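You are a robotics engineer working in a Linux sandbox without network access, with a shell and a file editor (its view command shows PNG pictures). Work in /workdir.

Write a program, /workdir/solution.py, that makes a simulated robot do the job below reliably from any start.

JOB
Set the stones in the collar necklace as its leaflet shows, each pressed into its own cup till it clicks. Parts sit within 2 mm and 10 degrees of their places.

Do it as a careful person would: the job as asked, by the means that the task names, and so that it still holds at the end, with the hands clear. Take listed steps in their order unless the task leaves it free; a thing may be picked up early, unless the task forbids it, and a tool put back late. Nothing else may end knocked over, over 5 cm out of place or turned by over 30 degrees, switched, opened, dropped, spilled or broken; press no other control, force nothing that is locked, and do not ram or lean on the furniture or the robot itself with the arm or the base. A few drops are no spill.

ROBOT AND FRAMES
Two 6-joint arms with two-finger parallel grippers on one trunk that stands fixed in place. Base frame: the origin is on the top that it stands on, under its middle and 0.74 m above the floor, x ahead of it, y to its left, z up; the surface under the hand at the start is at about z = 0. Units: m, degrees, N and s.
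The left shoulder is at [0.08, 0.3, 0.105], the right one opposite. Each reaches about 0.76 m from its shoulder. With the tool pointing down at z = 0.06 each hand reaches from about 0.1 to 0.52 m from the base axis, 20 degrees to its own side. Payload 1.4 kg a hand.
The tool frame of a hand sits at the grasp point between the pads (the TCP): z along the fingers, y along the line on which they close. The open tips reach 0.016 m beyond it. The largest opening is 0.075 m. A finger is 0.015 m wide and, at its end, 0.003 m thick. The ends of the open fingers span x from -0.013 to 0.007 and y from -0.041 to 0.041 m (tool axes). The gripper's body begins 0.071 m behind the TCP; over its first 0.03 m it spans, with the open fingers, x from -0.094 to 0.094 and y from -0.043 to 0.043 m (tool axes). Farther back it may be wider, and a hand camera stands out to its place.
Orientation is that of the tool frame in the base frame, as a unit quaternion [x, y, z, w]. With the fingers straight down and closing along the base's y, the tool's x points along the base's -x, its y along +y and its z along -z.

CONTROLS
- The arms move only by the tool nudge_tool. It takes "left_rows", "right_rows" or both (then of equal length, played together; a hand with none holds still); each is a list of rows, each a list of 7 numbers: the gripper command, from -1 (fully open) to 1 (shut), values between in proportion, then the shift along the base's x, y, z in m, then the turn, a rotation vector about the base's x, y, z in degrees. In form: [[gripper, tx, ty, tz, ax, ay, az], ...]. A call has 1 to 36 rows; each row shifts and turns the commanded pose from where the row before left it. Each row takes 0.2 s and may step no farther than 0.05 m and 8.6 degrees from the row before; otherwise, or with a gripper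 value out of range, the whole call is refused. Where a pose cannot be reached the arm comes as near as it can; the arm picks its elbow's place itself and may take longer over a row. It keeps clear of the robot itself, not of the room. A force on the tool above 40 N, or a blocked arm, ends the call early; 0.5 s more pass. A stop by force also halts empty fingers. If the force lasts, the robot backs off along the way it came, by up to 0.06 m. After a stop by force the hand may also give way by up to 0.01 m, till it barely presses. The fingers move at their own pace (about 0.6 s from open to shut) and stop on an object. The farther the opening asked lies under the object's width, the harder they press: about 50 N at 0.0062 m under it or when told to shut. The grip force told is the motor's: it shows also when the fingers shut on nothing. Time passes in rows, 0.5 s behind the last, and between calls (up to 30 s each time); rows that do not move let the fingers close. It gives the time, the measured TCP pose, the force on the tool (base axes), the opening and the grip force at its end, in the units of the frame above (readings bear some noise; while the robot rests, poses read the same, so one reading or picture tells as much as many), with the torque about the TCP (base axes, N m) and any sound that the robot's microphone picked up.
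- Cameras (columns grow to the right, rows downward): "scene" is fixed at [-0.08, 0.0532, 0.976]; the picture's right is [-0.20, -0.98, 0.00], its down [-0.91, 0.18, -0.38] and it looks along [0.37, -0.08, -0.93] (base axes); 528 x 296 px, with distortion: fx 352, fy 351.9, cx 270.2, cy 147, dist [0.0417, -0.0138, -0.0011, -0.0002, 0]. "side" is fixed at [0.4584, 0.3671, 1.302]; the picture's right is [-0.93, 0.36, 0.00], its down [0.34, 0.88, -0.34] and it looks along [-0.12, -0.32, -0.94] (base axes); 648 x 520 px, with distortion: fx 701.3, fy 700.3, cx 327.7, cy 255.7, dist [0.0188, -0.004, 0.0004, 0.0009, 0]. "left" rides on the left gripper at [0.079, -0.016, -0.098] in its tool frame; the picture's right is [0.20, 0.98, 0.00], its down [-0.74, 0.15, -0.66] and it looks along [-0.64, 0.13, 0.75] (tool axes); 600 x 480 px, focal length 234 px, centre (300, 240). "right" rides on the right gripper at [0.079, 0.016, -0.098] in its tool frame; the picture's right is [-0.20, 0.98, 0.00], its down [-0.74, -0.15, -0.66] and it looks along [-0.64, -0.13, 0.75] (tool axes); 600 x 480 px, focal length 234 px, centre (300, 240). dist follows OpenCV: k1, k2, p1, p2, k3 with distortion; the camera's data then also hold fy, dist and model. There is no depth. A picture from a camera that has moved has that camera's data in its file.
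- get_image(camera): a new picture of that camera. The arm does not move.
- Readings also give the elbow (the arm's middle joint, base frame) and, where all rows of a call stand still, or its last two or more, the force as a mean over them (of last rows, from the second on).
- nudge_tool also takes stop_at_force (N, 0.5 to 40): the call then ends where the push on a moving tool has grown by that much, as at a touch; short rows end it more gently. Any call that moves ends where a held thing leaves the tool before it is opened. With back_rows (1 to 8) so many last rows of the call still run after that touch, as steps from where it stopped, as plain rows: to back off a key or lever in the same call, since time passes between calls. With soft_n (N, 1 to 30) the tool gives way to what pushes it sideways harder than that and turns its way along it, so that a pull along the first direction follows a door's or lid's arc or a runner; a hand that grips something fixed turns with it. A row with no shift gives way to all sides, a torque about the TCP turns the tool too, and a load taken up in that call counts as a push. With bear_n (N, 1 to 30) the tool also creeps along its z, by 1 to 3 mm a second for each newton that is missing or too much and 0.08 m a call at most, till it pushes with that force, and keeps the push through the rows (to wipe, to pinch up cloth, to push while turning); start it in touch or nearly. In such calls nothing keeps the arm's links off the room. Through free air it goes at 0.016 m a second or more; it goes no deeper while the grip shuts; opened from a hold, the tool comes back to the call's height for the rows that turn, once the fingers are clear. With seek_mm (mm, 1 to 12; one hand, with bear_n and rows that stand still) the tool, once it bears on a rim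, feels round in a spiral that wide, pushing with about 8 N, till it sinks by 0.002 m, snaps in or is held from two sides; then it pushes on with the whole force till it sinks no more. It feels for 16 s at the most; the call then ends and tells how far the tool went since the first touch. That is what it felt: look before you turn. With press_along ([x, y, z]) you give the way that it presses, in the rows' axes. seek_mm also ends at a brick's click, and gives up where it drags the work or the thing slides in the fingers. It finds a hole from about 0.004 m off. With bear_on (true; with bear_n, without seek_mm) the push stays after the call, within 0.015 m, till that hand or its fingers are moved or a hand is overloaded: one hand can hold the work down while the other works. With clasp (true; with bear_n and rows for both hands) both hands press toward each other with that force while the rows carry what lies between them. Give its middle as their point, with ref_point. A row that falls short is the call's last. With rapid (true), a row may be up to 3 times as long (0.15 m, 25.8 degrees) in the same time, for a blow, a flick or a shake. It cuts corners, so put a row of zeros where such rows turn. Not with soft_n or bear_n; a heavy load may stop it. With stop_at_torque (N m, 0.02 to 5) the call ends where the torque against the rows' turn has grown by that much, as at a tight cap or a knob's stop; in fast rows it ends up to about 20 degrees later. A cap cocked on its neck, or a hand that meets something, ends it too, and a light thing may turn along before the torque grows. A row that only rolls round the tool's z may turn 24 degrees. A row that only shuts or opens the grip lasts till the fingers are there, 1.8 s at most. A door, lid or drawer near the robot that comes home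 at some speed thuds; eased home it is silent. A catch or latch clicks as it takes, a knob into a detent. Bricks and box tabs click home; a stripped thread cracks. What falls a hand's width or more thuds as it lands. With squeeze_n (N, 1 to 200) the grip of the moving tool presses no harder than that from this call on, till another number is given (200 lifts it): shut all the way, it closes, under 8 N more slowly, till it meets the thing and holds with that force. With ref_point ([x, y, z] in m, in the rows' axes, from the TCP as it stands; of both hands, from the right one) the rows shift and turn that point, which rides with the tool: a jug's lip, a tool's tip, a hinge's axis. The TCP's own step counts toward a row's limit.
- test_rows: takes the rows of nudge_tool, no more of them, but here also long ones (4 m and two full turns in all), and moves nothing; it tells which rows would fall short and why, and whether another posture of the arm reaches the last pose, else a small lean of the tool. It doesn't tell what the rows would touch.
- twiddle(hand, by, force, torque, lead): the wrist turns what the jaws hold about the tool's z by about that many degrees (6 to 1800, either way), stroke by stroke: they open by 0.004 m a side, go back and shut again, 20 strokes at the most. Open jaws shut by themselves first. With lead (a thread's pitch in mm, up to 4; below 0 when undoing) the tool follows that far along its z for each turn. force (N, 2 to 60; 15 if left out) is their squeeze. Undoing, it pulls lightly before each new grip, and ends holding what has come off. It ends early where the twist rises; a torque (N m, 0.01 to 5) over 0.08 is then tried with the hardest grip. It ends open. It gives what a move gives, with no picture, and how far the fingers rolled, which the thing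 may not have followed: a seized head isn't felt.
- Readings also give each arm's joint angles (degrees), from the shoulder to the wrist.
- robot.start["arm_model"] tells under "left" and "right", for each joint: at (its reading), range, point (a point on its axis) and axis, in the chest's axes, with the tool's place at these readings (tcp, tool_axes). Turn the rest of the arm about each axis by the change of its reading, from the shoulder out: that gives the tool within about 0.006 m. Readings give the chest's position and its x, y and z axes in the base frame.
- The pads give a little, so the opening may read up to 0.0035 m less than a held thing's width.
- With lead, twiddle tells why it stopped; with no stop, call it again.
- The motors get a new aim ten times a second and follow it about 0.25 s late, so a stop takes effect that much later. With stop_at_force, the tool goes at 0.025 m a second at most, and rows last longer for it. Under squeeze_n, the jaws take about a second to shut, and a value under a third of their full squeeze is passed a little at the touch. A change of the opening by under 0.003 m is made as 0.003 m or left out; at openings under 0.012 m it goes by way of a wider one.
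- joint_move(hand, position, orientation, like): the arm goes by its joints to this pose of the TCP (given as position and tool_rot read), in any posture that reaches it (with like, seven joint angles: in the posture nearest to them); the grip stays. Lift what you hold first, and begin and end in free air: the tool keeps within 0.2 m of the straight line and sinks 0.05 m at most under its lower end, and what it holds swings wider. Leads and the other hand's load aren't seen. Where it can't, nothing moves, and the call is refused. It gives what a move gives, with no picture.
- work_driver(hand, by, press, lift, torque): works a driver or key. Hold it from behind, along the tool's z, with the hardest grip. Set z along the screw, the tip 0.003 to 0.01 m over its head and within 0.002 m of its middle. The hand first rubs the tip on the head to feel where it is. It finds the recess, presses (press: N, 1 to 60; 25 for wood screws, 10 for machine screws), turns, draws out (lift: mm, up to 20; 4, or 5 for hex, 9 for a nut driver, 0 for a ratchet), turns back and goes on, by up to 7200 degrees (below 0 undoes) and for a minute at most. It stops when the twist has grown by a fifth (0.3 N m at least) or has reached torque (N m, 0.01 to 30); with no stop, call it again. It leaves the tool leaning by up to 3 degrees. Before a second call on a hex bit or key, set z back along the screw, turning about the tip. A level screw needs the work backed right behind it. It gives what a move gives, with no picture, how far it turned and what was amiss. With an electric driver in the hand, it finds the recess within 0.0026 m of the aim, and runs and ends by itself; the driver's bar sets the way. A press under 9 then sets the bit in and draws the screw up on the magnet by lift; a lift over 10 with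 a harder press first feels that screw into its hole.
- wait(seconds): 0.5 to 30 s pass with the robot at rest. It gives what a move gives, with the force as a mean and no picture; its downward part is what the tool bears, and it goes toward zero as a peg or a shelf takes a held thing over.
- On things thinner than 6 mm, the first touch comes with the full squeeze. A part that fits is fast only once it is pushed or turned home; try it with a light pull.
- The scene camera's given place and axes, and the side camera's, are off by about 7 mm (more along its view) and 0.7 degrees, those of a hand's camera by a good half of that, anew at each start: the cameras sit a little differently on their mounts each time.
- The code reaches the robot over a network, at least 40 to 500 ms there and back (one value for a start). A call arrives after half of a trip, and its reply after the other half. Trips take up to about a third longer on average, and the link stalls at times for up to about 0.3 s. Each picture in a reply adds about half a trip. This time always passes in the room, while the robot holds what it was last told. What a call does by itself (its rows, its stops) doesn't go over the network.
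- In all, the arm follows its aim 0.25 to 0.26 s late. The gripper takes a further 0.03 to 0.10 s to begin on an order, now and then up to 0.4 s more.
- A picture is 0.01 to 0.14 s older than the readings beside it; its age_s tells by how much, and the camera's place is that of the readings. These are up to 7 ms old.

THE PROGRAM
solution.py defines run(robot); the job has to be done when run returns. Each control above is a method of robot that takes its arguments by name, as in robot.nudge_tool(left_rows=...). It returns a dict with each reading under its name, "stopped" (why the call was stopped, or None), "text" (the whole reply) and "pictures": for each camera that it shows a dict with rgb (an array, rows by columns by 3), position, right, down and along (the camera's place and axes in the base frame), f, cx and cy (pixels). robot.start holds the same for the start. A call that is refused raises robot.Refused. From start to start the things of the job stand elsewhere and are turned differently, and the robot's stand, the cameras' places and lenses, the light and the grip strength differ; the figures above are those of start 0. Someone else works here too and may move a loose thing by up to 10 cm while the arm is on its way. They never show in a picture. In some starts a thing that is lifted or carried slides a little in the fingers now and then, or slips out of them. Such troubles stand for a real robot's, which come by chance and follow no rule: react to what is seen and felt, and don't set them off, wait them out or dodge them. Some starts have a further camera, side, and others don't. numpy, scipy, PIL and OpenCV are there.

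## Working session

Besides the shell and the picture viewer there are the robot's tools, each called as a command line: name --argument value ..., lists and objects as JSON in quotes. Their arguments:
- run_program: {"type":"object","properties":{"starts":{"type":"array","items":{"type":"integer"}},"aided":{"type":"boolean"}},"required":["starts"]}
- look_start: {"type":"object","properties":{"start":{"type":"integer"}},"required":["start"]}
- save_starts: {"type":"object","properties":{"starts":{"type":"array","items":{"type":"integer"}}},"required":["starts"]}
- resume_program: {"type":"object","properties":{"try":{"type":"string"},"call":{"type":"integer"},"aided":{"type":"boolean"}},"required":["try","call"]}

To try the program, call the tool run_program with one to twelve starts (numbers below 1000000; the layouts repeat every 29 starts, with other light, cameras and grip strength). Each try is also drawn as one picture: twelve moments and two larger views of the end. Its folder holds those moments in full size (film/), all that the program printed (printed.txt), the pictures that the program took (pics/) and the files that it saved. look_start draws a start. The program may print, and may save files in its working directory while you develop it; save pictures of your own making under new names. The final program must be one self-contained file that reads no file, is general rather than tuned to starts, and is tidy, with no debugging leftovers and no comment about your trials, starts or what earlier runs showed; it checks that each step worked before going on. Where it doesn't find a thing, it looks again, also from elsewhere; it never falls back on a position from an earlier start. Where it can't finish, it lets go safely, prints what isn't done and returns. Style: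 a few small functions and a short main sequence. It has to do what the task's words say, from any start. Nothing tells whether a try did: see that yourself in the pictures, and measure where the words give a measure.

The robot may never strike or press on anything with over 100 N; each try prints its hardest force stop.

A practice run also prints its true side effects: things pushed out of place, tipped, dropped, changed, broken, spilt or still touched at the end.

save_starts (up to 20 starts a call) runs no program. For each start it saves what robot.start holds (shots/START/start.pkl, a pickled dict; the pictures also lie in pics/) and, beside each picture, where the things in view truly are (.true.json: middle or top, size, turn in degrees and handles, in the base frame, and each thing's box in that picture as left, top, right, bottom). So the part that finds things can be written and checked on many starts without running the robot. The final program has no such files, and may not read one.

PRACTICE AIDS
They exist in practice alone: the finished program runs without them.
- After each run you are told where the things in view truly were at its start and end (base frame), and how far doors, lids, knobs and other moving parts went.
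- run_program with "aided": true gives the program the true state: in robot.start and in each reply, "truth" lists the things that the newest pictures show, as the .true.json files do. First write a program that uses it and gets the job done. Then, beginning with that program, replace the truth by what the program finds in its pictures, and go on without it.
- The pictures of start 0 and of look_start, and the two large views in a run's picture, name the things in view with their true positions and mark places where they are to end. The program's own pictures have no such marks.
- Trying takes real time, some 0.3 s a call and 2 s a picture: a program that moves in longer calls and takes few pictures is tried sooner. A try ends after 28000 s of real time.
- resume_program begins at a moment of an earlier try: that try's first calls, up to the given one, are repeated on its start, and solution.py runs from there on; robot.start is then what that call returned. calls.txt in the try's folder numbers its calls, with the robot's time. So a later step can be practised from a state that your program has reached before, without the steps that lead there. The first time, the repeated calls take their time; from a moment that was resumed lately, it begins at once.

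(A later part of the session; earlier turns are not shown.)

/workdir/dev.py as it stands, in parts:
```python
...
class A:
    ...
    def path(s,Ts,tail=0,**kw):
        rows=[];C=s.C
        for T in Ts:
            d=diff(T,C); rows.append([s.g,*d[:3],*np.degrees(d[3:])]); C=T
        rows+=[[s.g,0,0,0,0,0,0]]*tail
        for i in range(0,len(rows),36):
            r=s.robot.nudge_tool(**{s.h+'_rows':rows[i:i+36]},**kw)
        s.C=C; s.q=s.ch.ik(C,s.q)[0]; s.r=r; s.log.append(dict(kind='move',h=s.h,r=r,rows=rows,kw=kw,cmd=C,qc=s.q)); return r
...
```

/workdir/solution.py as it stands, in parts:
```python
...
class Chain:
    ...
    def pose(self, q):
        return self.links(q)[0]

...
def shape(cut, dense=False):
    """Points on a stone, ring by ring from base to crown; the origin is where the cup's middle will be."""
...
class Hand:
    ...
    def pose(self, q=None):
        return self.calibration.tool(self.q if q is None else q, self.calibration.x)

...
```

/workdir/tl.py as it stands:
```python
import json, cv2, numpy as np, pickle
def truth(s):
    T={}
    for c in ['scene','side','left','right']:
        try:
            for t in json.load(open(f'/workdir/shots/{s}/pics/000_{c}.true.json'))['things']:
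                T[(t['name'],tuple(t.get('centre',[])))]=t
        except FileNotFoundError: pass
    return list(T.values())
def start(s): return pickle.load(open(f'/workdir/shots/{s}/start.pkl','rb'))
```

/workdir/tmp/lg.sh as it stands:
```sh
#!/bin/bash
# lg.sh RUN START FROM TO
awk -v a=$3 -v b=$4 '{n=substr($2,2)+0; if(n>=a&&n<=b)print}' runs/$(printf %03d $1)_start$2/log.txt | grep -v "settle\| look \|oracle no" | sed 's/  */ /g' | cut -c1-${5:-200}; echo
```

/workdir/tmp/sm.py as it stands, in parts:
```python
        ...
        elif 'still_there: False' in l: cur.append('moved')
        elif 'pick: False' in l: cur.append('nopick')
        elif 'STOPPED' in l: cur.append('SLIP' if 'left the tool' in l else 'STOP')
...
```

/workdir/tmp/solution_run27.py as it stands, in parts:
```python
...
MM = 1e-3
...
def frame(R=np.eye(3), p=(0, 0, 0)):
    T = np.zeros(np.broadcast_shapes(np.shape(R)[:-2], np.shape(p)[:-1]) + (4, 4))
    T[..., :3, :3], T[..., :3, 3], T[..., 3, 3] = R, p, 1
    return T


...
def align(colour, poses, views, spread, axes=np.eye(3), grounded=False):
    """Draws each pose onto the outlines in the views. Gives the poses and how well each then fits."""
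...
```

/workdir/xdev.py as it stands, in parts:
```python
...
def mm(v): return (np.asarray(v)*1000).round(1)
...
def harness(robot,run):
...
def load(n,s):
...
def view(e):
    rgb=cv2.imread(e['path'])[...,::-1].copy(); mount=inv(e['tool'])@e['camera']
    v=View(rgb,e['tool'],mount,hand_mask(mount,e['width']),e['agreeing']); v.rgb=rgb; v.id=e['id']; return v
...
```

View /workdir/runs/027_start84/film.png

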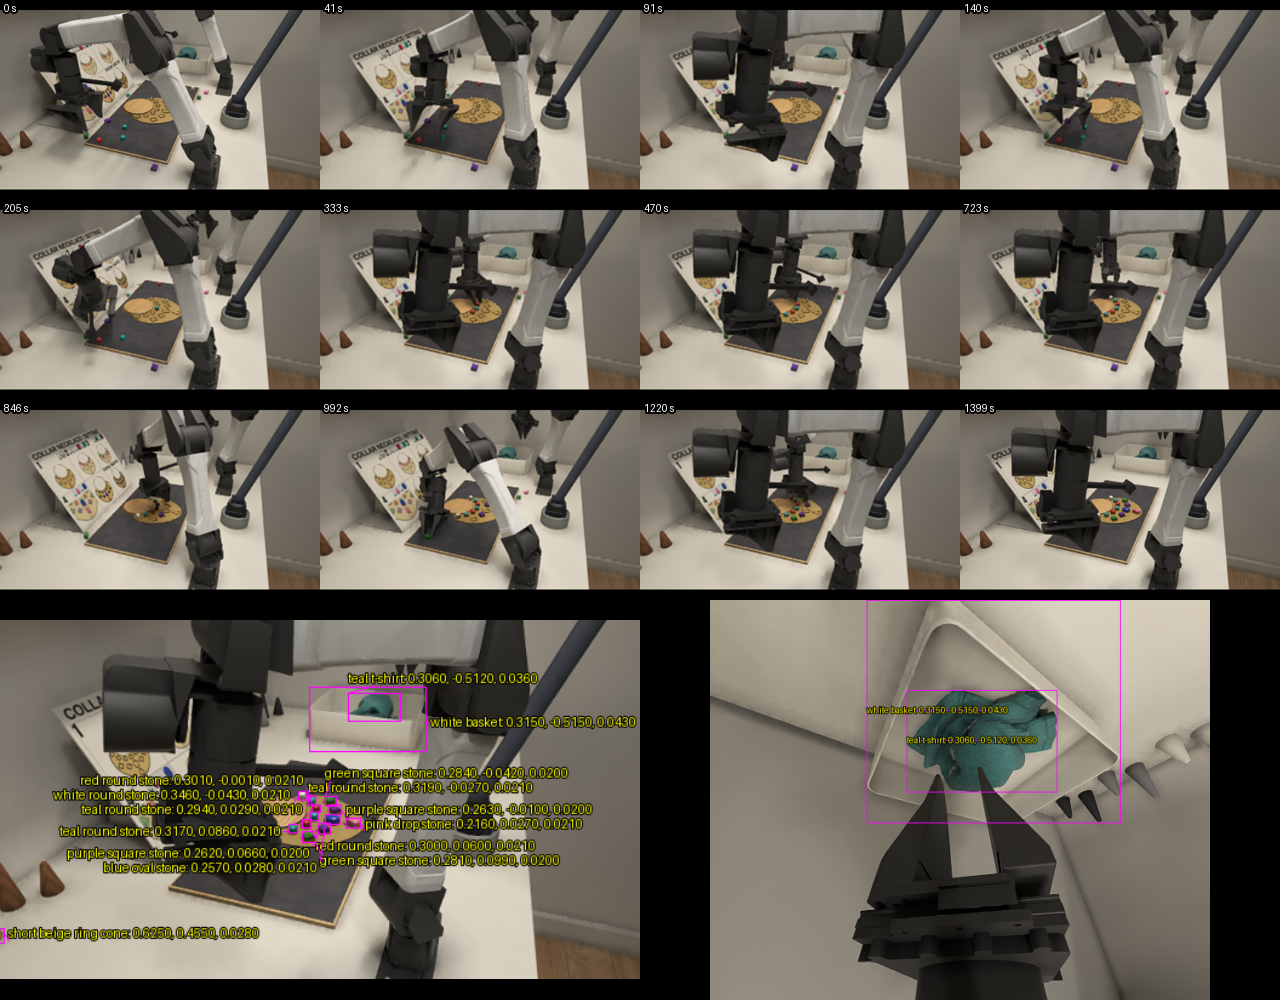

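```bash
cd /workdir && python - <<'E'
import sys; sys.path.insert(0,'/workdir')
from tl import start
import numpy as np
for s in range(0,32,3):
    st=start(s); print(s,[(k,p['rgb'].shape[:2],round(p['f'],1),p['cx'],p['cy'],'dist' in p) for k,p in st['pictures'].items()],np.round(st['chest position'],3),np.round(st['chest axes'][0],3))
E
cat > stub_drop.py <<'E'
import os; os.environ['OMP_NUM_THREADS']=os.environ['OPENBLAS_NUM_THREADS']='1'
import sys,re; sys.path.insert(0,'/workdir')
import numpy as np, xdev, job, hand
job.TIME_LIMIT=4500
rng=np.random.default_rng(int(re.search(r'start(\d+)',os.getcwd())[1]))
when=set(rng.choice(np.arange(3,16),4,replace=False).tolist()); N=[0,None]
play,insert=hand.Hand.play,job.insert
def insert2(h,c):
    N[0]+=1; N[1]=rng.choice([0.75,0.9,1.0,2]) if N[0] in when else None
    try: return insert(h,c)
    finally: N[1]=None
def play2(self,path,rest=0,**k):
    if N[1] is None or not self.held or not len(path): return play(self,path,rest,**k)
    if N[1]==2: N[1]=0.5; return play(self,path,rest,**k)
    n=max(1,int(len(path)*N[1])); N[1]=None; play(self,path[:n],2)
    xdev.say('DROP at',xdev.mm(self.pose()[:3,3])); self.opening=0.034; play(self,[],4); self.opening=0; play(self,[],5); self.aim=self.q
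    return False
hand.Hand.play=play2; job.insert=insert2
def run(robot): xdev.harness(robot,job.run)
E
cp stub_drop.py solution.py; sed -i "s/        elif 'pick: False' in l/        elif 'DROP at' in l: cur.append('DROP')\n&/" tmp/sm.py
```

```text
0 [('scene', (296, 528), 352.0, 270.2, 147.0, True), ('right', (480, 600), 234.0, 300.0, 240.0, False), ('left', (480, 600), 234.0, 300.0, 240.0, False), ('side', (520, 648), 701.3, 327.7, 255.7, True)] [-0.     0.     0.105] [1. 0. 0.]
3 [('scene', (296, 528), 395.8, 270.2, 147.0, True), ('right', (480, 600), 234.0, 300.0, 240.0, False), ('left', (480, 600), 234.0, 300.0, 240.0, False), ('side', (520, 648), 600.6, 327.7, 255.7, True)] [0.    0.    0.105] [1. 0. 0.]
6 [('scene', (296, 528), 395.8, 270.2, 147.0, True), ('right', (480, 600), 234.0, 300.0, 240.0, False), ('left', (480, 600), 234.0, 300.0, 240.0, False), ('side', (520, 648), 701.3, 327.7, 255.7, True)] [0.    0.    0.105] [1. 0. 0.]
9 [('scene', (296, 528), 386.2, 270.2, 147.0, True), ('right', (480, 600), 234.0, 300.0, 240.0, False), ('left', (480, 600), 234.0, 300.0, 240.0, False), ('side', (520, 648), 631.3, 327.7, 255.7, True)] [ 0.    -0.     0.105] [1. 0. 0.]
12 [('scene', (296, 528), 364.1, 270.2, 147.0, True), ('right', (480, 600), 234.0, 300.0, 240.0, False), ('left', (480, 600), 234.0, 300.0, 240.0, False), ('side', (520, 648), 701.3, 327.7, 255.7, True)] [-0.    -0.     0.105] [1. 0. 0.]
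15 [('scene', (296, 528), 326.6, 270.2, 147.0, True), ('right', (480, 600), 234.0, 300.0, 240.0, False), ('left', (480, 600), 234.0, 300.0, 240.0, False), ('side', (520, 648), 701.3, 327.7, 255.7, True)] [0.    0.    0.105] [1. 0. 0.]
18 [('scene', (296, 528), 336.7, 270.2, 147.0, True), ('right', (480, 600), 234.0, 300.0, 240.0, False), ('left', (480, 600), 234.0, 300.0, 240.0, False), ('side', (520, 648), 498.5, 327.7, 255.7, True)] [-0.    -0.     0.105] [1. 0. 0.]
21 [('scene', (296, 528), 395.8, 270.2, 147.0, True), ('right', (480, 600), 234.0, 300.0, 240.0, False), ('left', (480, 600), 234.0, 300.0, 240.0, False), ('side', (520, 648), 701.3, 327.7, 255.7, True)] [ 0.    -0.     0.105] [1. 0. 0.]
24 [('scene', (296, 528), 365.8, 270.2, 147.0, True), ('right', (480, 600), 234.0, 300.0, 240.0, False), ('left', (480, 600), 234.0, 300.0, 240.0, False), ('side', (520, 648), 701.3, 327.7, 255.7, True)] [-0.    -0.     0.105] [1. 0. 0.]
27 [('scene', (296, 528), 376.8, 270.2, 147.0, True), ('right', (480, 600), 234.0, 300.0, 240.0, False), ('left', (480, 600), 234.0, 300.0, 240.0, False), ('side', (520, 648), 701.3, 327.7, 255.7, True)] [ 0.    -0.     0.105] [1. 0. 0.]
30 [('scene', (296, 528), 344.6, 270.2, 147.0, True), ('right', (480, 600), 234.0, 300.0, 240.0, False), ('left', (480, 600), 234.0, 300.0, 240.0, False), ('side', (520, 648), 598.9, 327.7, 255.7, True)] [ 0.    -0.     0.105] [1. 0. 0.]
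```

run_program --starts '[89,90,91,92,93,95]' --aided true

```text
start 89: the program ran to its end; ended at 2354 s after 1173 calls; force stops 0; side effects: none; picture: runs/028_start89/film.png
truly, at the start (base frame, m): teal round stone middle [0.468, 0.099, 0.018], turned 94.0 degrees; teal round stone middle [0.461, 0.158, 0.018], turned -158.0 degrees; teal round stone middle [0.509, -0.128, 0.008], turned -19.0 degrees; red round stone middle [0.312, 0.285, 0.008], turned 3.0 degrees; red round stone middle [0.473, -0.14, 0.018], turned -38.0 degrees; white round stone middle [0.299, -0.261, 0.018], turned 123.0 degrees; white round stone middle [0.389, -0.155, 0.018], turned 49.0 degrees; purple square stone middle [0.381, 0.123, 0.017], turned -26.0 degrees; purple square stone middle [0.225, 0.184, 0.017], turned -153.0 degrees; green square stone middle [0.182, -0.114, 0.007], turned 37.0 degrees; green square stone middle [0.417, 0.175, 0.017], turned 155.0 degrees; blue oval stone middle [0.175, 0.174, 0.008], turned 66.0 degrees; pink drop stone middle [0.195, -0.064, 0.007], turned 126.0 degrees; teal t-shirt middle [0.356, -0.562, 0.036], its own corners (two of the hem, then the upper outer ends) [[0.36, -0.641, 0.005], [0.352, -0.569, 0.005], [0.454, -0.513, 0.005], [0.279, -0.617, 0.005]], the middle of its top edge [0.379, -0.478, 0.009], 20% lying open; white basket middle [0.365, -0.565, 0.043], turned 0.0 degrees; short brown ring cone middle [0.675, 0.295, 0.028], turned -90.0 degrees
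truly, at the end (base frame, m): teal round stone middle [0.346, -0.022, 0.021], turned -145.0 degrees; teal round stone middle [0.369, 0.035, 0.021], turned -178.0 degrees; teal round stone middle [0.371, -0.077, 0.021], turned -38.0 degrees; red round stone middle [0.353, -0.052, 0.021], turned 164.0 degrees; red round stone middle [0.352, 0.009, 0.021], turned -175.0 degrees; white round stone middle [0.397, -0.093, 0.021], turned -39.0 degrees; white round stone middle [0.395, 0.052, 0.021], turned -136.0 degrees; purple square stone middle [0.314, 0.016, 0.02], turned -179.0 degrees; purple square stone middle [0.315, -0.06, 0.02], turned 91.0 degrees; green square stone middle [0.335, -0.092, 0.02], turned 1.0 degrees; green square stone middle [0.333, 0.048, 0.02], turned -89.0 degrees; blue oval stone middle [0.309, -0.022, 0.021], turned 90.0 degrees; pink drop stone middle [0.268, -0.023, 0.021], turned -88.0 degrees; teal t-shirt middle [0.356, -0.562, 0.036], its own corners (two of the hem, then the upper outer ends) [[0.36, -0.641, 0.005], [0.352, -0.569, 0.005], [0.454, -0.513, 0.005], [0.279, -0.617, 0.005]], the middle of its top edge [0.379, -0.478, 0.009], 20% lying open; white basket middle [0.365, -0.565, 0.043], turned 0.0 degrees
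real 2134s cpu 143s sim 2354s calls 1173 pics 408

start 90: the program ran to its end; ended at 2347 s after 1147 calls; force stops 0; side effects: none; picture: runs/028_start90/film.png
truly, at the start (base frame, m): teal round stone middle [0.46, 0.169, 0.008], turned 151.0 degrees; teal round stone middle [0.463, 0.251, 0.008], turned -1.0 degrees; teal round stone middle [0.461, -0.031, 0.008], turned -75.0 degrees; red round stone middle [0.323, 0.329, 0.008], turned -18.0 degrees; red round stone middle [0.349, -0.131, 0.018], turned 14.0 degrees; white round stone middle [0.231, -0.14, 0.018], turned -15.0 degrees; white round stone middle [0.3, -0.178, 0.018], turned -153.0 degrees; purple square stone middle [0.339, 0.254, 0.017], turned 110.0 degrees; purple square stone middle [0.175, 0.185, 0.017], turned -89.0 degrees; green square stone middle [0.159, 0.051, 0.007], turned 120.0 degrees; green square stone middle [0.404, 0.205, 0.017], turned 93.0 degrees; blue oval stone middle [0.162, 0.232, 0.014], turned 109.0 degrees; pink drop stone middle [0.15, -0.131, 0.008], turned 93.0 degrees; teal t-shirt middle [0.306, -0.512, 0.036], its own corners (two of the hem, then the upper outer ends) [[0.31, -0.591, 0.005], [0.302, -0.519, 0.005], [0.404, -0.463, 0.005], [0.229, -0.567, 0.005]], the middle of its top edge [0.329, -0.428, 0.009], 20% lying open; short white ring cone middle [0.625, -0.345, 0.028], turned -90.0 degrees; white basket middle [0.315, -0.515, 0.043], turned 0.0 degrees
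truly, at the end (base frame, m): teal round stone middle [0.32, 0.086, 0.021], turned 112.0 degrees; teal round stone middle [0.319, -0.026, 0.021], turned -32.0 degrees; teal round stone middle [0.296, 0.03, 0.021], turned 30.0 degrees; red round stone middle [0.302, -0.001, 0.021], turned -72.0 degrees; red round stone middle [0.302, 0.06, 0.021], turned -138.0 degrees; white round stone middle [0.346, 0.102, 0.021], turned -102.0 degrees; white round stone middle [0.346, -0.043, 0.021], turned 164.0 degrees; purple square stone middle [0.264, -0.008, 0.02], turned -90.0 degrees; purple square stone middle [0.264, 0.068, 0.02], turned -90.0 degrees; green square stone middle [0.284, 0.1, 0.02], turned -90.0 degrees; green square stone middle [0.284, -0.04, 0.02], turned 180.0 degrees; blue oval stone middle [0.259, 0.03, 0.021], turned -89.0 degrees; pink drop stone middle [0.217, 0.03, 0.021], turned -90.0 degrees; teal t-shirt middle [0.306, -0.512, 0.036], its own corners (two of the hem, then the upper outer ends) [[0.31, -0.591, 0.005], [0.302, -0.519, 0.005], [0.404, -0.463, 0.005], [0.229, -0.567, 0.005]], the middle of its top edge [0.329, -0.428, 0.009], 20% lying open; white basket middle [0.315, -0.515, 0.043], turned 0.0 degrees
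real 2171s cpu 151s sim 2347s calls 1147 pics 401

start 91: the program ran to its end; ended at 4116 s after 1925 calls; force stops 0; side effects: none; picture: runs/028_start91/film.png
truly, at the start (base frame, m): teal round stone middle [0.423, 0.091, 0.018], turned -3.0 degrees; teal round stone middle [0.43, 0.148, 0.018], turned -120.0 degrees; teal round stone middle [0.381, -0.21, 0.018], turned -116.0 degrees; red round stone middle [0.273, 0.162, 0.018], turned 17.0 degrees; red round stone middle [0.472, -0.288, 0.008], turned 159.0 degrees; white round stone middle [0.264, -0.383, 0.008], turned -160.0 degrees; white round stone middle [0.352, -0.276, 0.018], turned 165.0 degrees; purple square stone middle [0.437, -0.229, 0.017], turned 146.0 degrees; purple square stone middle [0.163, 0.219, 0.007], turned 41.0 degrees; green square stone middle [0.275, -0.359, 0.007], turned 40.0 degrees; green square stone middle [0.337, 0.145, 0.017], turned -103.0 degrees; blue oval stone middle [0.12, 0.123, 0.008], turned -88.0 degrees; pink drop stone middle [0.157, -0.14, 0.007], turned 92.0 degrees; short brown ring cone middle [0.625, 0.245, 0.028], turned -90.0 degrees; short beige ring cone middle [0.625, 0.355, 0.028], turned -90.0 degrees; black project board middle [0.31, -0.07, 0.01], turned -90.0 degrees
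truly, at the end (base frame, m): teal round stone middle [0.321, -0.013, 0.021], turned 155.0 degrees; teal round stone middle [0.319, -0.125, 0.021], turned -10.0 degrees; teal round stone middle [0.296, -0.068, 0.021], turned 136.0 degrees; red round stone middle [0.303, -0.038, 0.021], turned -70.0 degrees; red round stone middle [0.302, -0.099, 0.021], turned -72.0 degrees; white round stone middle [0.347, 0.004, 0.021], turned 20.0 degrees; white round stone middle [0.347, -0.034, 0.027], turned 67.0 degrees; purple square stone middle [0.438, -0.229, 0.017], turned 146.0 degrees; purple square stone middle [0.163, 0.219, 0.007], turned 41.0 degrees; green square stone middle [0.275, -0.359, 0.007], turned 40.0 degrees; green square stone middle [0.338, 0.146, 0.017], turned -103.0 degrees; blue oval stone middle [0.12, 0.123, 0.008], turned -88.0 degrees; pink drop stone middle [0.157, -0.14, 0.007], turned 92.0 degrees; teal t-shirt middle [0.306, -0.612, 0.036], its own corners (two of the hem, then the upper outer ends) [[0.31, -0.691, 0.005], [0.302, -0.619, 0.005], [0.404, -0.563, 0.005], [0.229, -0.667, 0.005]], the middle of its top edge [0.329, -0.528, 0.009], 20% lying open; white basket middle [0.315, -0.615, 0.043], turned 0.0 degrees; collar necklace middle [0.317, -0.069, 0.013], turned -91.0 degrees
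Stopped: a stone of this step could not be set
Not done: the white stone for the cup at [ 34. -73.] mm on the board.
Not done: the purple stone for the cup at [-48.  38.] mm on the board.
Not done: the purple stone for the cup at [-48. -38.] mm on the board.
Not done: the green stone for the cup at [-28.  70.] mm on the board.
Not done: the green stone for the cup at [-28. -70.] mm on the board.
Not done: the pink stone for the cup at [-99.   0.] mm on the board.
Not done: the blue stone for the cup at [-53.   0.] mm on the board.
real 3098s cpu 310s sim 4116s calls 1925 pics 736

start 92: the program ran to its end; ended at 2132 s after 1133 calls; force stops 0; side effects: none; picture: runs/028_start92/film.png
truly, at the start (base frame, m): teal round stone middle [0.431, 0.145, 0.018], turned 22.0 degrees; teal round stone middle [0.509, 0.196, 0.008], turned 42.0 degrees; teal round stone middle [0.521, -0.181, 0.008], turned -2.0 degrees; red round stone middle [0.335, 0.207, 0.018], turned 158.0 degrees; red round stone middle [0.366, -0.223, 0.018], turned -89.0 degrees; white round stone middle [0.195, -0.075, 0.008], turned 79.0 degrees; white round stone middle [0.412, -0.187, 0.018], turned 70.0 degrees; purple square stone middle [0.454, -0.17, 0.017], turned 1.0 degrees; purple square stone middle [0.275, 0.28, 0.007], turned 141.0 degrees; green square stone middle [0.222, -0.212, 0.017], turned 125.0 degrees; green square stone middle [0.486, 0.145, 0.017], turned 108.0 degrees; blue oval stone middle [0.181, 0.138, 0.008], turned -69.0 degrees; pink drop stone middle [0.289, -0.205, 0.018], turned 17.0 degrees; teal t-shirt middle [0.356, -0.562, 0.036], its own corners (two of the hem, then the upper outer ends) [[0.36, -0.641, 0.005], [0.352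, -0.569, 0.005], [0.454, -0.513, 0.005], [0.279, -0.617, 0.005]], the middle of its top edge [0.379, -0.478, 0.009], 20% lying open; white basket middle [0.365, -0.565, 0.043], turned 0.0 degrees; short brown ring cone middle [0.675, 0.295, 0.028], turned -90.0 degrees
truly, at the end (base frame, m): teal round stone middle [0.353, -0.014, 0.021], turned 163.0 degrees; teal round stone middle [0.375, 0.042, 0.021], turned 19.0 degrees; teal round stone middle [0.378, -0.07, 0.021], turned -148.0 degrees; red round stone middle [0.358, 0.016, 0.021], turned 130.0 degrees; red round stone middle [0.36, -0.045, 0.021], turned 70.0 degrees; white round stone middle [0.405, -0.086, 0.021], turned -179.0 degrees; white round stone middle [0.401, 0.06, 0.021], turned 42.0 degrees; purple square stone middle [0.32, 0.023, 0.02], turned -178.0 degrees; purple square stone middle [0.322, -0.053, 0.02], turned -89.0 degrees; green square stone middle [0.343, -0.085, 0.02], turned -88.0 degrees; green square stone middle [0.339, 0.056, 0.02], turned -88.0 degrees; blue oval stone middle [0.316, -0.015, 0.021], turned -89.0 degrees; pink drop stone middle [0.274, -0.016, 0.021], turned -88.0 degrees; teal t-shirt middle [0.356, -0.562, 0.036], its own corners (two of the hem, then the upper outer ends) [[0.36, -0.641, 0.005], [0.352, -0.569, 0.005], [0.454, -0.513, 0.005], [0.279, -0.617, 0.005]], the middle of its top edge [0.379, -0.478, 0.009], 20% lying open; white basket middle [0.365, -0.565, 0.043], turned 0.0 degrees
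real 1968s cpu 146s sim 2132s calls 1133 pics 389

start 93: the program ran to its end; ended at 2053 s after 944 calls; force stops 0; side effects: none; picture: runs/028_start93/film.png
truly, at the start (base frame, m): teal round stone middle [0.405, 0.222, 0.018], turned 90.0 degrees; teal round stone middle [0.463, 0.233, 0.008], turned 89.0 degrees; teal round stone middle [0.303, -0.09, 0.018], turned 117.0 degrees; red round stone middle [0.294, 0.286, 0.018], turned 106.0 degrees; red round stone middle [0.362, -0.178, 0.018], turned 2.0 degrees; white round stone middle [0.141, -0.174, 0.008], turned -47.0 degrees; white round stone middle [0.418, -0.15, 0.018], turned -116.0 degrees; purple square stone middle [0.43, 0.186, 0.017], turned -100.0 degrees; purple square stone middle [0.112, 0.188, 0.007], turned -92.0 degrees; green square stone middle [0.148, -0.054, 0.007], turned 175.0 degrees; green square stone middle [0.368, 0.224, 0.017], turned -127.0 degrees; blue oval stone middle [0.223, 0.321, 0.008], turned -20.0 degrees; pink drop stone middle [0.213, -0.111, 0.018], turned 138.0 degrees; teal t-shirt middle [0.306, -0.512, 0.036], its own corners (two of the hem, then the upper outer ends) [[0.31, -0.591, 0.005], [0.302, -0.519, 0.005], [0.404, -0.463, 0.005], [0.229, -0.567, 0.005]], the middle of its top edge [0.329, -0.428, 0.009], 20% lying open; white basket middle [0.315, -0.515, 0.043], turned 0.0 degrees; short white ring cone middle [0.625, -0.345, 0.028], turned -90.0 degrees
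truly, at the end (base frame, m): teal round stone middle [0.316, 0.085, 0.021], turned -120.0 degrees; teal round stone middle [0.318, -0.027, 0.021], turned 119.0 degrees; teal round stone middle [0.293, 0.029, 0.021], turned -47.0 degrees; red round stone middle [0.299, 0.059, 0.021], turned 81.0 degrees; red round stone middle [0.3, -0.002, 0.021], turned -154.0 degrees; white round stone middle [0.345, -0.043, 0.021], turned 81.0 degrees; white round stone middle [0.342, 0.103, 0.021], turned -101.0 degrees; purple square stone middle [0.263, -0.01, 0.02], turned -89.0 degrees; purple square stone middle [0.261, 0.066, 0.02], turned 3.0 degrees; green square stone middle [0.28, 0.099, 0.02], turned 1.0 degrees; green square stone middle [0.283, -0.042, 0.02], turned -179.0 degrees; blue oval stone middle [0.256, 0.028, 0.021], turned -90.0 degrees; pink drop stone middle [0.215, 0.027, 0.021], turned -89.0 degrees; teal t-shirt middle [0.306, -0.512, 0.036], its own corners (two of the hem, then the upper outer ends) [[0.31, -0.591, 0.005], [0.302, -0.519, 0.005], [0.404, -0.463, 0.005], [0.229, -0.567, 0.005]], the middle of its top edge [0.329, -0.428, 0.009], 20% lying open; white basket middle [0.315, -0.515, 0.043], turned 0.0 degrees
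real 1923s cpu 99s sim 2053s calls 944 pics 310

start 95: the program ran to its end; ended at 4545 s after 2131 calls; force stops 0; side effects: none; picture: runs/028_start95/film.png
truly, at the start (base frame, m): teal round stone middle [0.42, 0.169, 0.018], turned -8.0 degrees; teal round stone middle [0.482, 0.164, 0.018], turned 168.0 degrees; teal round stone middle [0.364, -0.194, 0.018], turned 168.0 degrees; red round stone middle [0.314, 0.26, 0.008], turned -56.0 degrees; red round stone middle [0.4, -0.199, 0.018], turned 63.0 degrees; white round stone middle [0.367, -0.246, 0.018], turned 68.0 degrees; white round stone middle [0.396, -0.142, 0.018], turned -65.0 degrees; purple square stone middle [0.385, 0.139, 0.017], turned -93.0 degrees; purple square stone middle [0.17, 0.178, 0.007], turned -142.0 degrees; green square stone middle [0.311, -0.19, 0.017], turned -122.0 degrees; green square stone middle [0.343, 0.143, 0.017], turned -11.0 degrees; blue oval stone middle [0.173, 0.132, 0.008], turned -89.0 degrees; pink drop stone middle [0.203, -0.227, 0.008], turned -58.0 degrees; teal t-shirt middle [0.356, -0.562, 0.036], its own corners (two of the hem, then the upper outer ends) [[0.36, -0.641, 0.005], [0.352, -0.569, 0.005], [0.454, -0.513, 0.005], [0.279, -0.617, 0.005]], the middle of its top edge [0.379, -0.478, 0.009], 20% lying open; white basket middle [0.365, -0.565, 0.043], turned 0.0 degrees; short brown ring cone middle [0.675, 0.295, 0.028], turned -90.0 degrees
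truly, at the end (base frame, m): teal round stone middle [0.369, 0.036, 0.021], turned 134.0 degrees; teal round stone middle [0.368, -0.076, 0.021], turned -85.0 degrees; teal round stone middle [0.345, -0.02, 0.021], turned 22.0 degrees; red round stone middle [0.351, -0.051, 0.021], turned 50.0 degrees; red round stone middle [0.351, 0.01, 0.021], turned -76.0 degrees; white round stone middle [0.413, -0.001, 0.027], turned 82.0 degrees; white round stone middle [0.401, 0.025, 0.027], turned -48.0 degrees; purple square stone middle [0.385, 0.139, 0.017], turned -93.0 degrees; purple square stone middle [0.17, 0.178, 0.007], turned -142.0 degrees; green square stone middle [0.311, -0.19, 0.017], turned -122.0 degrees; green square stone middle [0.343, 0.143, 0.017], turned -11.0 degrees; blue oval stone middle [0.173, 0.132, 0.008], turned -89.0 degrees; pink drop stone middle [0.203, -0.227, 0.008], turned -58.0 degrees; teal t-shirt middle [0.356, -0.562, 0.036], its own corners (two of the hem, then the upper outer ends) [[0.36, -0.641, 0.005], [0.352, -0.569, 0.005], [0.454, -0.513, 0.005], [0.279, -0.617, 0.005]], the middle of its top edge [0.379, -0.478, 0.009], 20% lying open; white basket middle [0.365, -0.565, 0.043], turned 0.0 degrees
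Stopped: a stone of this step could not be set
Not done: the white stone for the cup at [34. 73.] mm on the board.
Not done: the white stone for the cup at [ 34. -73.] mm on the board.
Not done: the purple stone for the cup at [-48.  38.] mm on the board.
Not done: the purple stone for the cup at [-48. -38.] mm on the board.
Not done: the green stone for the cup at [-28.  70.] mm on the board.
Not done: the green stone for the cup at [-28. -70.] mm on the board.
Not done: the pink stone for the cup at [-99.   0.] mm on the board.
Not done: the blue stone for the cup at [-53.   0.] mm on the board.
real 3383s cpu 351s sim 4545s calls 2131 pics 811
```

```bash
cd /workdir; python tmp/sm.py 28 89,90,92,93 | sed 's/ z[0-9.]* b[0-9]* SET/ OK/g'; python tmp/sm.py 28 91,95 | sed 's/ z[0-9.]* b[0-9]* SET/ OK/g' | cut -c1-2000
```

```text
== 89
SURVEY | #73 te t0 L OK | #112 re t0 R OK | #155 re t92 t92 L put | #185 re t0 L OK | #216 te t0 L OK | #244 te t0 R noins put | #275 te t0 R DROP noins | SURVEY | #357 te t0 R OK | #394 wh t0 R OK | #422 wh t0 R DROP noins | SURVEY | #506 wh t138(true0)(e177) t93(true0)(e176) L-lost | SURVEY | #577 wh t91(true40)(e173) t0(true40)(e172) R-lost | SURVEY | #656 wh t38 R put | #677 wh t0 R OK | #713 pu t0 L DROP noins | SURVEY | #788 pu t23 t22 R put | #813 pu t0 L OK | #846 pu t0 L DROP noins | SURVEY | #927 pu t89 L put | #954 pu t0 L OK | #988 gr t0 L OK | #1016 gr t0 t0 R OK | #1063 pi t91 t90 R put | #1096 pi t0 t0 R OK | #1128 bl t0 L OK
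== 90
SURVEY | #72 te t0 R OK | #111 re t0 R OK | #147 re t139 t136 L put | #177 re t88 R put | #202 re t0 R OK | #232 te t0 L DROP noins | SURVEY | #312 te t5 t4 L OK | #348 te t0 t0 L OK | #390 wh t0 R DROP noins | SURVEY | #474 wh t89 L put | #501 wh t139(true90)(e20) t84(e14) L-lost | SURVEY | #569 wh t87(e3) L put | #596 wh t0(e3) L OK | #630 wh t0 R DROP noins | SURVEY | #713 wh t89 t86 R put | #740 wh t0 R OK | #776 pu t0(e3) t0(e3) L DROP noins | SURVEY | #863 pu t25 L put | #890 pu t0(e3) L OK | #920 pu t0(e3) L OK | #952 gr t0 t0 R OK | #997 gr t0(e3) L OK | #1038 pi t0 R OK | #1073 bl t26(e3) t25(e3) L put | #1110 bl t0(e3) t0(e4) L OK
== 92
SURVEY | #72 te t0 L OK | #103 re t0 L OK | #131 re t0 R DROP noins | SURVEY | #215 re t87 t90 R put | #248 re t0 R OK | #281 te t0 t0 L OK | #318 te t90 R put | #343 te t0 R OK | #371 wh t0 R DROP noins | SURVEY | #452 wh t95 L put | #477 wh t0 L OK | #506 wh t0 R DROP noins | SURVEY | #592 wh t88 R nopick | #607 wh t86(e5) R nopick | #625 wh t93(e8) R put | #645 wh t0(e9) R OK | #675 pu t0(e10) R OK | #703 pu t0 t0 L-lost | SURVEY | #781 pu t0(e6) t0(e6) L OK | #826 gr t0(e7) L OK | #858 gr t179(e10) R put | #889 gr t90(e10) R put | #911 gr t0(e11) R DROP noins | SURVEY | #993 gr t95(e11) t89(e9) L put | #1026 gr t0(e6) L OK | #1054 pi t0(e10) t0(e10) R OK | #1098 bl t0(e6) L OK
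== 93
SURVEY | #73 te t0 R OK | #104 re t0 L OK | #142 re t0 R OK | #171 te t0 L OK | #203 te t93 t93 L put | #237 te t92 R put | #262 te t0 R OK | #290 wh t0 R OK | #324 wh t0 R OK | #361 pu t0 L OK | #405 pu t0 L OK | #439 gr t0 L DROP noins | SURVEY | #514 gr t179 L put | #541 gr t92 R put | #575 gr t0 L OK | #616 gr t0 R DROP noins | SURVEY | #699 gr t179(true0)(e4) t3 R DROP noins | SURVEY | #781 gr t93 R put | #806 gr t0 R OK | #834 pi t0 t0 R DROP noins put | #871 pi t0 R OK | #903 bl t0 L OK
== 91
SURVEY | #72 te t0 R OK | #101 re t0 t0 L z17.4 OK | #151 re t43(true135) t135 R put | #180 re t90 t91 R put | #206 re t0 R OK | #234 te t0 L OK | #265 te t0 L OK | #299 wh t0 R DROP noins | SURVEY | #379 wh t0 t0 R DROP noins | SURVEY | #469 wh t90 R put | #490 wh t0 R OK | #522 wh t59(true0)(e304) t51(true0)(e304) R-lost | SURVEY | #598 wh t89(true0)(e451) t87(true0)(e451) R-lost | SURVEY | #670 wh t0(e284) t0(e284) R-lost | SURVEY | #746 wh t153(true0)(e438) t156(true0)(e437) R-lost | SURVEY | #823 wh t90(true0)(e171) t0(e170) R-lost | SURVEY | #894 wh t12(e305) t111(true0)(e317) R-lost | SURVEY | #970 wh t65(true0)(e289) t68(true0)(e288) R-lost | SURVEY | #1045 wh t163(true0)(e434) t163(true0)(e434) R-lost | SURVEY | #1114 wh t128(true0)(e449) t38(true0)(e452) R-lost | SURVEY | #1185 wh t19(true0)(e214) t13(true0)(e214) L-lost | SURVEY | #1264 wh t39(true0)(e458) t114(true0)(e460) R-lost | SURVEY | #1337 wh t90(true0)(e470) t91(true0)(e470) R-lost | SURVEY | #1406 wh t107(true0)(e185) t41(true0)(e180) R noplan | #1418 wh t91(true0)(e168) t91(true0)(e170) R noplan | #1429 wh t31(true0)(e167) t45(true0)(e168) R-lost | SURVEY | #1501 wh t40(true0)(e324) t178(true0)(e324) R-lost | SURVEY | SURVEY | #1636 wh t15(true0)(e283) t0(e284) R-lost | SURVEY | #1707 wh t103(true0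)(e151) t91(true0)(e151) L-lost | SURVEY | #1778 wh t107(true0)(e170) t91(true0)(e172) L-lost | SURVEY | #1848 wh t156(true0)(e434) t156(true0)(e435) R-lost | SURVEY
== 95
SURVEY | #72 te t0 R OK | #101 re t0 R OK | #133 re t88 L put | #161 re t0 L DROP noins | SURVEY | #241 re t58 t64 R put | #271 re t0 R OK | #301 te t0 L z18.5 OK | #349 te t0 L OK | #384 wh t0 R DROP noins | SURVEY | #466 wh t63(true0)(e168) t90(true0)(e169) R nopick | #492 wh t89(true0)(e178) t88(true0)(e178) R noplan | #503 wh t60(true0)(e190) t61(true0)(e184) R noplan | #514 wh t64(true0)(e178) t90(true0)(e186) R noplan | #525 wh t107(true0)(e199) t67(true0)(e198) R-lost | SURVEY | #596 wh t0 R DROP noins | SURVEY | #678 wh t56(true0)(e140) t86(true0)(e147) L noplan t60(true0)(e155) t30(true0)(e141) R noplan | #706 wh t50(true0)(e151) t46(true0)(e151) L-lost | SURVEY | #777 wh t69(true0)(e135) t36(true0)(e138) R noplan t87(true0)(e131) t88(true0)(e131) L noplan | #803 wh t42(true0)(e143) t41(true0)(e128) R noplan t89(true0)(e130) t89(true0)(e130) L noplan | #831 wh t62(true0)(e135) t90(true0)(e130) R noplan t89(true0)(e130) t91(true0)(e130) L noplan | #859 wh t88(true0)(e129) t90(true0)(e130) L noplan t25(true0)(e136) t85(true0)(e129) R noplan | SURVEY | #943 wh t89(true0)(e136) t42(true0)(e128) R noplan t89(true0)(e131) t93(true0)(e130) L noplan | #969 wh t64(true0)(e135) t42(true0)(e128) R noplan t92(true0)(e130) t39(true0)(e130) L noplan | #997 wh t91(true0)(e129) t90(true0)(e130) L noplan t65(true0)(e136) t87(true0)(e131) R noplan | #1022 wh t96(true0)(e137) t42(true0)(e137) R noplan t93(true0)(e131) t87(true0)(e130) L noplan | #1047 wh t26(true0)(e135) t44(true0)(e128) R noplan t91(true0)(e130) t86(true0)(e130) L noplan | #1075 wh t89(true0)(e129) t89(true0)(e130) L noplan t78(true0)(e137) t89(true0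)(e129) R noplan | SURVEY | #1159 wh t69(true0)(e136) t88(true0)(e131) R noplan t91(true0)(e130) t91(true0)(e130) L noplan | #1185 wh t26(true0)(e136) t89(true0)(e132) R noplan t43(true0)(e130) t42(true0)(e129) L noplan | #1213 wh t22(true0)(e136) t88(true0)(e132) R noplan t89(true0)(e131) t92(true0)(e131) L noplan | #1241 wh t41(true0)(e129) t89(true0)(e130) L n
```

```bash
cd /workdir && bash tmp/lg.sh 28 92 575 645 210 | grep -v calibrate; bash tmp/lg.sh 28 95 466 505 210; python - <<'E'
import sys; sys.path.insert(0,'/workdir')
from xdev import *
V,E=load(28,95); ids=[i for i,e in V.items() if 'calibrate' in e['stack'] and e['call']>600 and e['call']<680]; print(ids)
ims=[cv2.imread(V[i]['path'])[40:400,60:540] for i in ids[:2]+ids[4:6]]
cv2.imwrite('tmp/ov.png',np.vstack([np.hstack(ims[:2]),np.hstack(ims[2:])]))
E
```

```text
 1108 #592 survey: 
 1108 #592 advance ======== white [ 34. -72.8] 0 from white [-10. -52.2 21.7]
 1135 #600 fit_stone: [(209, 158), (210, 299), (211, 150)] score 0.64 lead 0.09 match 0.90 white [-10.1 -52.6 21.6] tilt 88 yaw -54 | true[ 0. 1. -1.] tilt 90 yaw 158
 1135 #600 inspect: right True
 1135 #600 plan_grasp: reach 0.37 slant 30 lean 0 w 20.4 tip [-2. -1.4 9.7] q [ 37. 5. 122. 22. 87. -1.]
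 1141 #602 still_there: True 212 216 white [-10.3 -52.6 21.7] tilt 88 yaw -54 | true[ 0. 1. -1.] tilt 90 yaw 158
 1148 #605 shut 0.0
 1151 #607 pick: False width 0.028 
 1151 #607 advance: True
 1151 #607 advance ======== white [ 34. -72.8] 0 from white [-10.2 -52.2 21.7]
 1168 #614 fit_stone: [(214, 236), (215, 150), (216, 325)] score 0.65 lead 0.08 match 0.86 white [-14.7 -50.3 21.2] tilt 86 yaw -57 | true[ 5. 3. -0.] tilt 90 yaw 162
 1168 #614 inspect: right True
 1168 #614 plan_grasp: reach 0.37 slant 30 lean 0 w 18.8 tip [-2. -1.5 9.6] q [ 36. 6. 121. 23. 81. -11.]
 1173 #616 still_there: True 217 212 white [-14.8 -50.2 21.4] tilt 86 yaw -57 | true[ 5. 3. -0.] tilt 90 yaw 162
 1188 #623 shut 0.0
 1191 #625 pick: False width 0.027 
 1191 #625 advance: True
 1191 #625 advance ======== white [ 34. -72.8] 0 from white [-14.7 -49.8 21.3]
 1206 #632 fit_stone: [(221, 307), (222, 142), (223, 312)] score 0.65 lead 0.19 match 0.84 white [-23.5 -45. 21.4] tilt 93 yaw 118 | true[ 8. 7. -0.] tilt 90 yaw 164
 1206 #632 inspect: right True
 1206 #632 plan_grasp: reach 0.37 slant 33 lean -0 w 16.0 tip [-0.7 -0. 5.8] q [ 33. 9. 118. 27. 66. -37.]
 1210 #634 still_there: True 224 194 white [-23.4 -44.8 21.4] tilt 93 yaw 119 | true[ 8. 7. -0.] tilt 90 yaw 164
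 1217 #637 shut 0.0142
 1220 #639 pick: True width 0.0142 held [ 0.6 0. 15.8]
 1220 #639 put_down 
 1220 #640 check_hold: True 226 199 held [ 0.9 -0.1 16.1] axis [0.86, 0.0, -0.51] F [-0.7, 0.6, -2.4] base [-29.2 -50.6 46.3] white [-31. -57.7 46.1] tilt 92 yaw 139 | true[ 9. 7. -0.] tilt 89 yaw 170
 1233 #645 let_go: white [ -20.7 -139.3 20. ] tilt 19 slant 41
 1233 #645 advance: True
 1233 #645 advance ======== white [ 34. -72.8] 1 from white [ -20.7 -139.3 20. ]

 979 #466 survey: 
 979 #466 advance ======== white [34. 72.8] 0 from white [ 168.4 -150.6 7.8]
 1006 #474 fit_stone: [(165, 37), (166, 52), (167, 41)] score 0.35 lead 0.04 match 0.91 white [ 174.8 -142.4 10.1] tilt 63 yaw 9 | true[-168. -84. 8.] tilt 0 yaw 68
 1016 #478 fit_stone: [(165, 37), (166, 52), (167, 41), (168, 91), (169, 39)] score 0.32 lead 0.00 match 0.75 white [ 175.7 -154.3 7.7] tilt 90 yaw 2 | true[-169. -72. 10.] tilt 0 yaw 68
 1016 #478 inspect: right True
 1016 #478 plan_grasp: reach 0.50 slant 30 lean 0 w 15.8 tip [-2.3 -2.6 7.8] q [17. 35. 85. 33. 99. 12.]
 1020 #480 still_there: True 170 41 white [ 175. -154.1 7.7] tilt 90 yaw 2 | true[-168. -72. 10.] tilt 0 yaw 68
 1047 #492 pick: False width 0.0241 
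 1047 #492 advance: True
 1047 #492 advance ======== white [34. 72.8] 0 from white [ 175. -153.7 7.7]
 1058 #499 fit_stone: [(176, 37), (177, 23), (178, 87)] score 0.33 lead 0.00 match 0.81 white [ 185.4 -148.3 7.7] tilt 89 yaw 141 | true[-178. -78. 10.] tilt 0 yaw 68
 1068 #503 fit_stone: [(176, 37), (177, 23), (178, 87), (179, 27), (180, 38)] score 0.35 lead 0.01 match 0.93 white [ 185.4 -154.4 7.8] tilt 88 yaw 22 | true[-178. -72. 10.] tilt 0 yaw 68
 1068 #503 inspect: right True
 1068 #503 plan_grasp: NONE
 1068 #503 advance: True
 1068 #503 advance ======== white [34. 72.8] 0 from white [ 185.4 -154.8 7.8]

[225, 226, 227, 228, 237, 238, 239, 240]
```

View /workdir/tmp/ov.png

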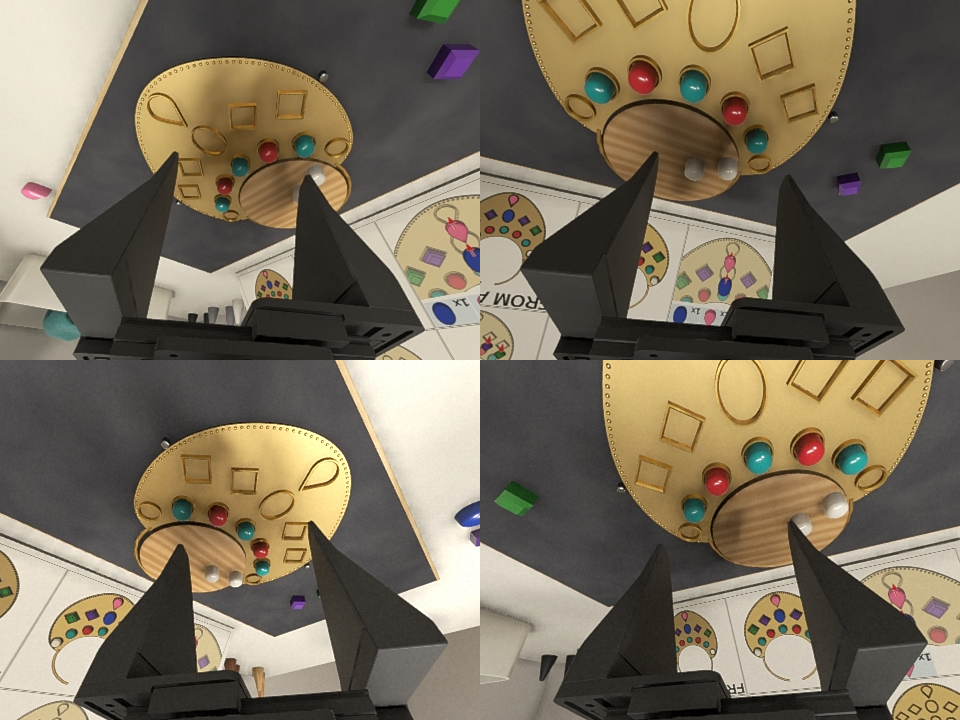

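```bash
cd /workdir && cat tmp/sv.py; cat > tmp/dz.py <<'E'
import sys; sys.path.insert(0,'/workdir')
from xdev import *
V,E=load(28,95); vs_=[view(V[i]) for i in (226,227,228,237,238,239,240)]
for p in ([0.053,0.019],[0.041,0.045]):
    T=frame(p=np.r_[p,0.0195]); P,sc=align('white',T[None],vs_,([2*MM,2*MM,2*MM],0.001)); print(mm(P[0,:3,3]),sc)
E
python tmp/dz.py
```

```text
"survey candidates for white"
import sys; sys.path.insert(0,'/workdir')
from xdev import *
import survey as SV
np.set_printoptions(precision=2)
run=int(sys.argv[1])
for s in map(int,sys.argv[2].split(',')):
    V,E=load(run,s); groups=[]; last=-9; b=boards()[s%29]
    for i,e in V.items():
        if 'survey' in e['stack'] and e['path']:
            if i-last>6 or (groups and groups[-1][-1]['side']=='right' and e['side']=='left'): groups.append([])
            groups[-1].append(e); last=i
    seen=set()
    for g in groups:
        T={}
        for e in g:
            for t in e['truth']:
                if 'round stone' in t['name'] or 'stone' in t['name']: T[(t['name'],tuple(np.round(t['centre'],2)))]=t
        P={k:np.array(t['centre'])-b for k,t in T.items()}
        incup=lambda p,c: any(length(p[:2]-cup_place(d,a))<0.006 for cc,d,a in sum(LEAFLET,[]) if cc==c)
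        whites=[P[k] for k in T if k[0].startswith('white') and not incup(P[k],'white')]
        key=tuple(sorted(tuple(np.round(w,2)) for w in whites))
        if not whites or sum(k==key for k,_ in seen)>=int(sys.argv[3]): continue
        seen.add((key,g[0]['id']))
        views=[view(e) for e in g]
        taken=[P[k] for k in T if not any(P[k] is w for w in whites)]
        log=[]; f=SV.fit_stone
        def spy(c,place,near,r): 
            out=f(c,place,near,r); log.append((place,out,colour_match(c,out[0],near))); return out
        SV.fit_stone=spy; H=SV.evidence('white',views); ev=SV.evidence; SV.evidence=lambda *a:H.copy()
        found=find_stones('white',len(whites),views,g[-1]['board'],taken,[]); SV.fit_stone=f; SV.evidence=ev
        ok=sum(any(length((st.middle()-w)[:2])<0.012 for st in found) for w in whites)
        o=[]
        for place,(pose,sc,_),m in log:
            h=H[np.unravel_index(np.argmin(length(AREA-place)),H.shape)]; p=apply(pose,MIDDLE['round'])
            tr=any(length((p-w)[:2])<0.012 for w in whites)
            if tr or sc>0.24: o.append(f"{'*' if tr else ''}{'T' if ground_height(p)==0 else 'M'}({(p+b)[0]:.2f},{(p+b)[1]:.2f}) h{h:.2f} s{sc:.2f}"+(f' m{m:.1f}' if m<.9 else ''))
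        print(s,g[0]['id'],f'{ok}/{len(whites)}',' | '.join(o),flush=True)
[52.2 18.5 20.2] [0.7]
[40.3 44.5 20.2] [0.7]
```

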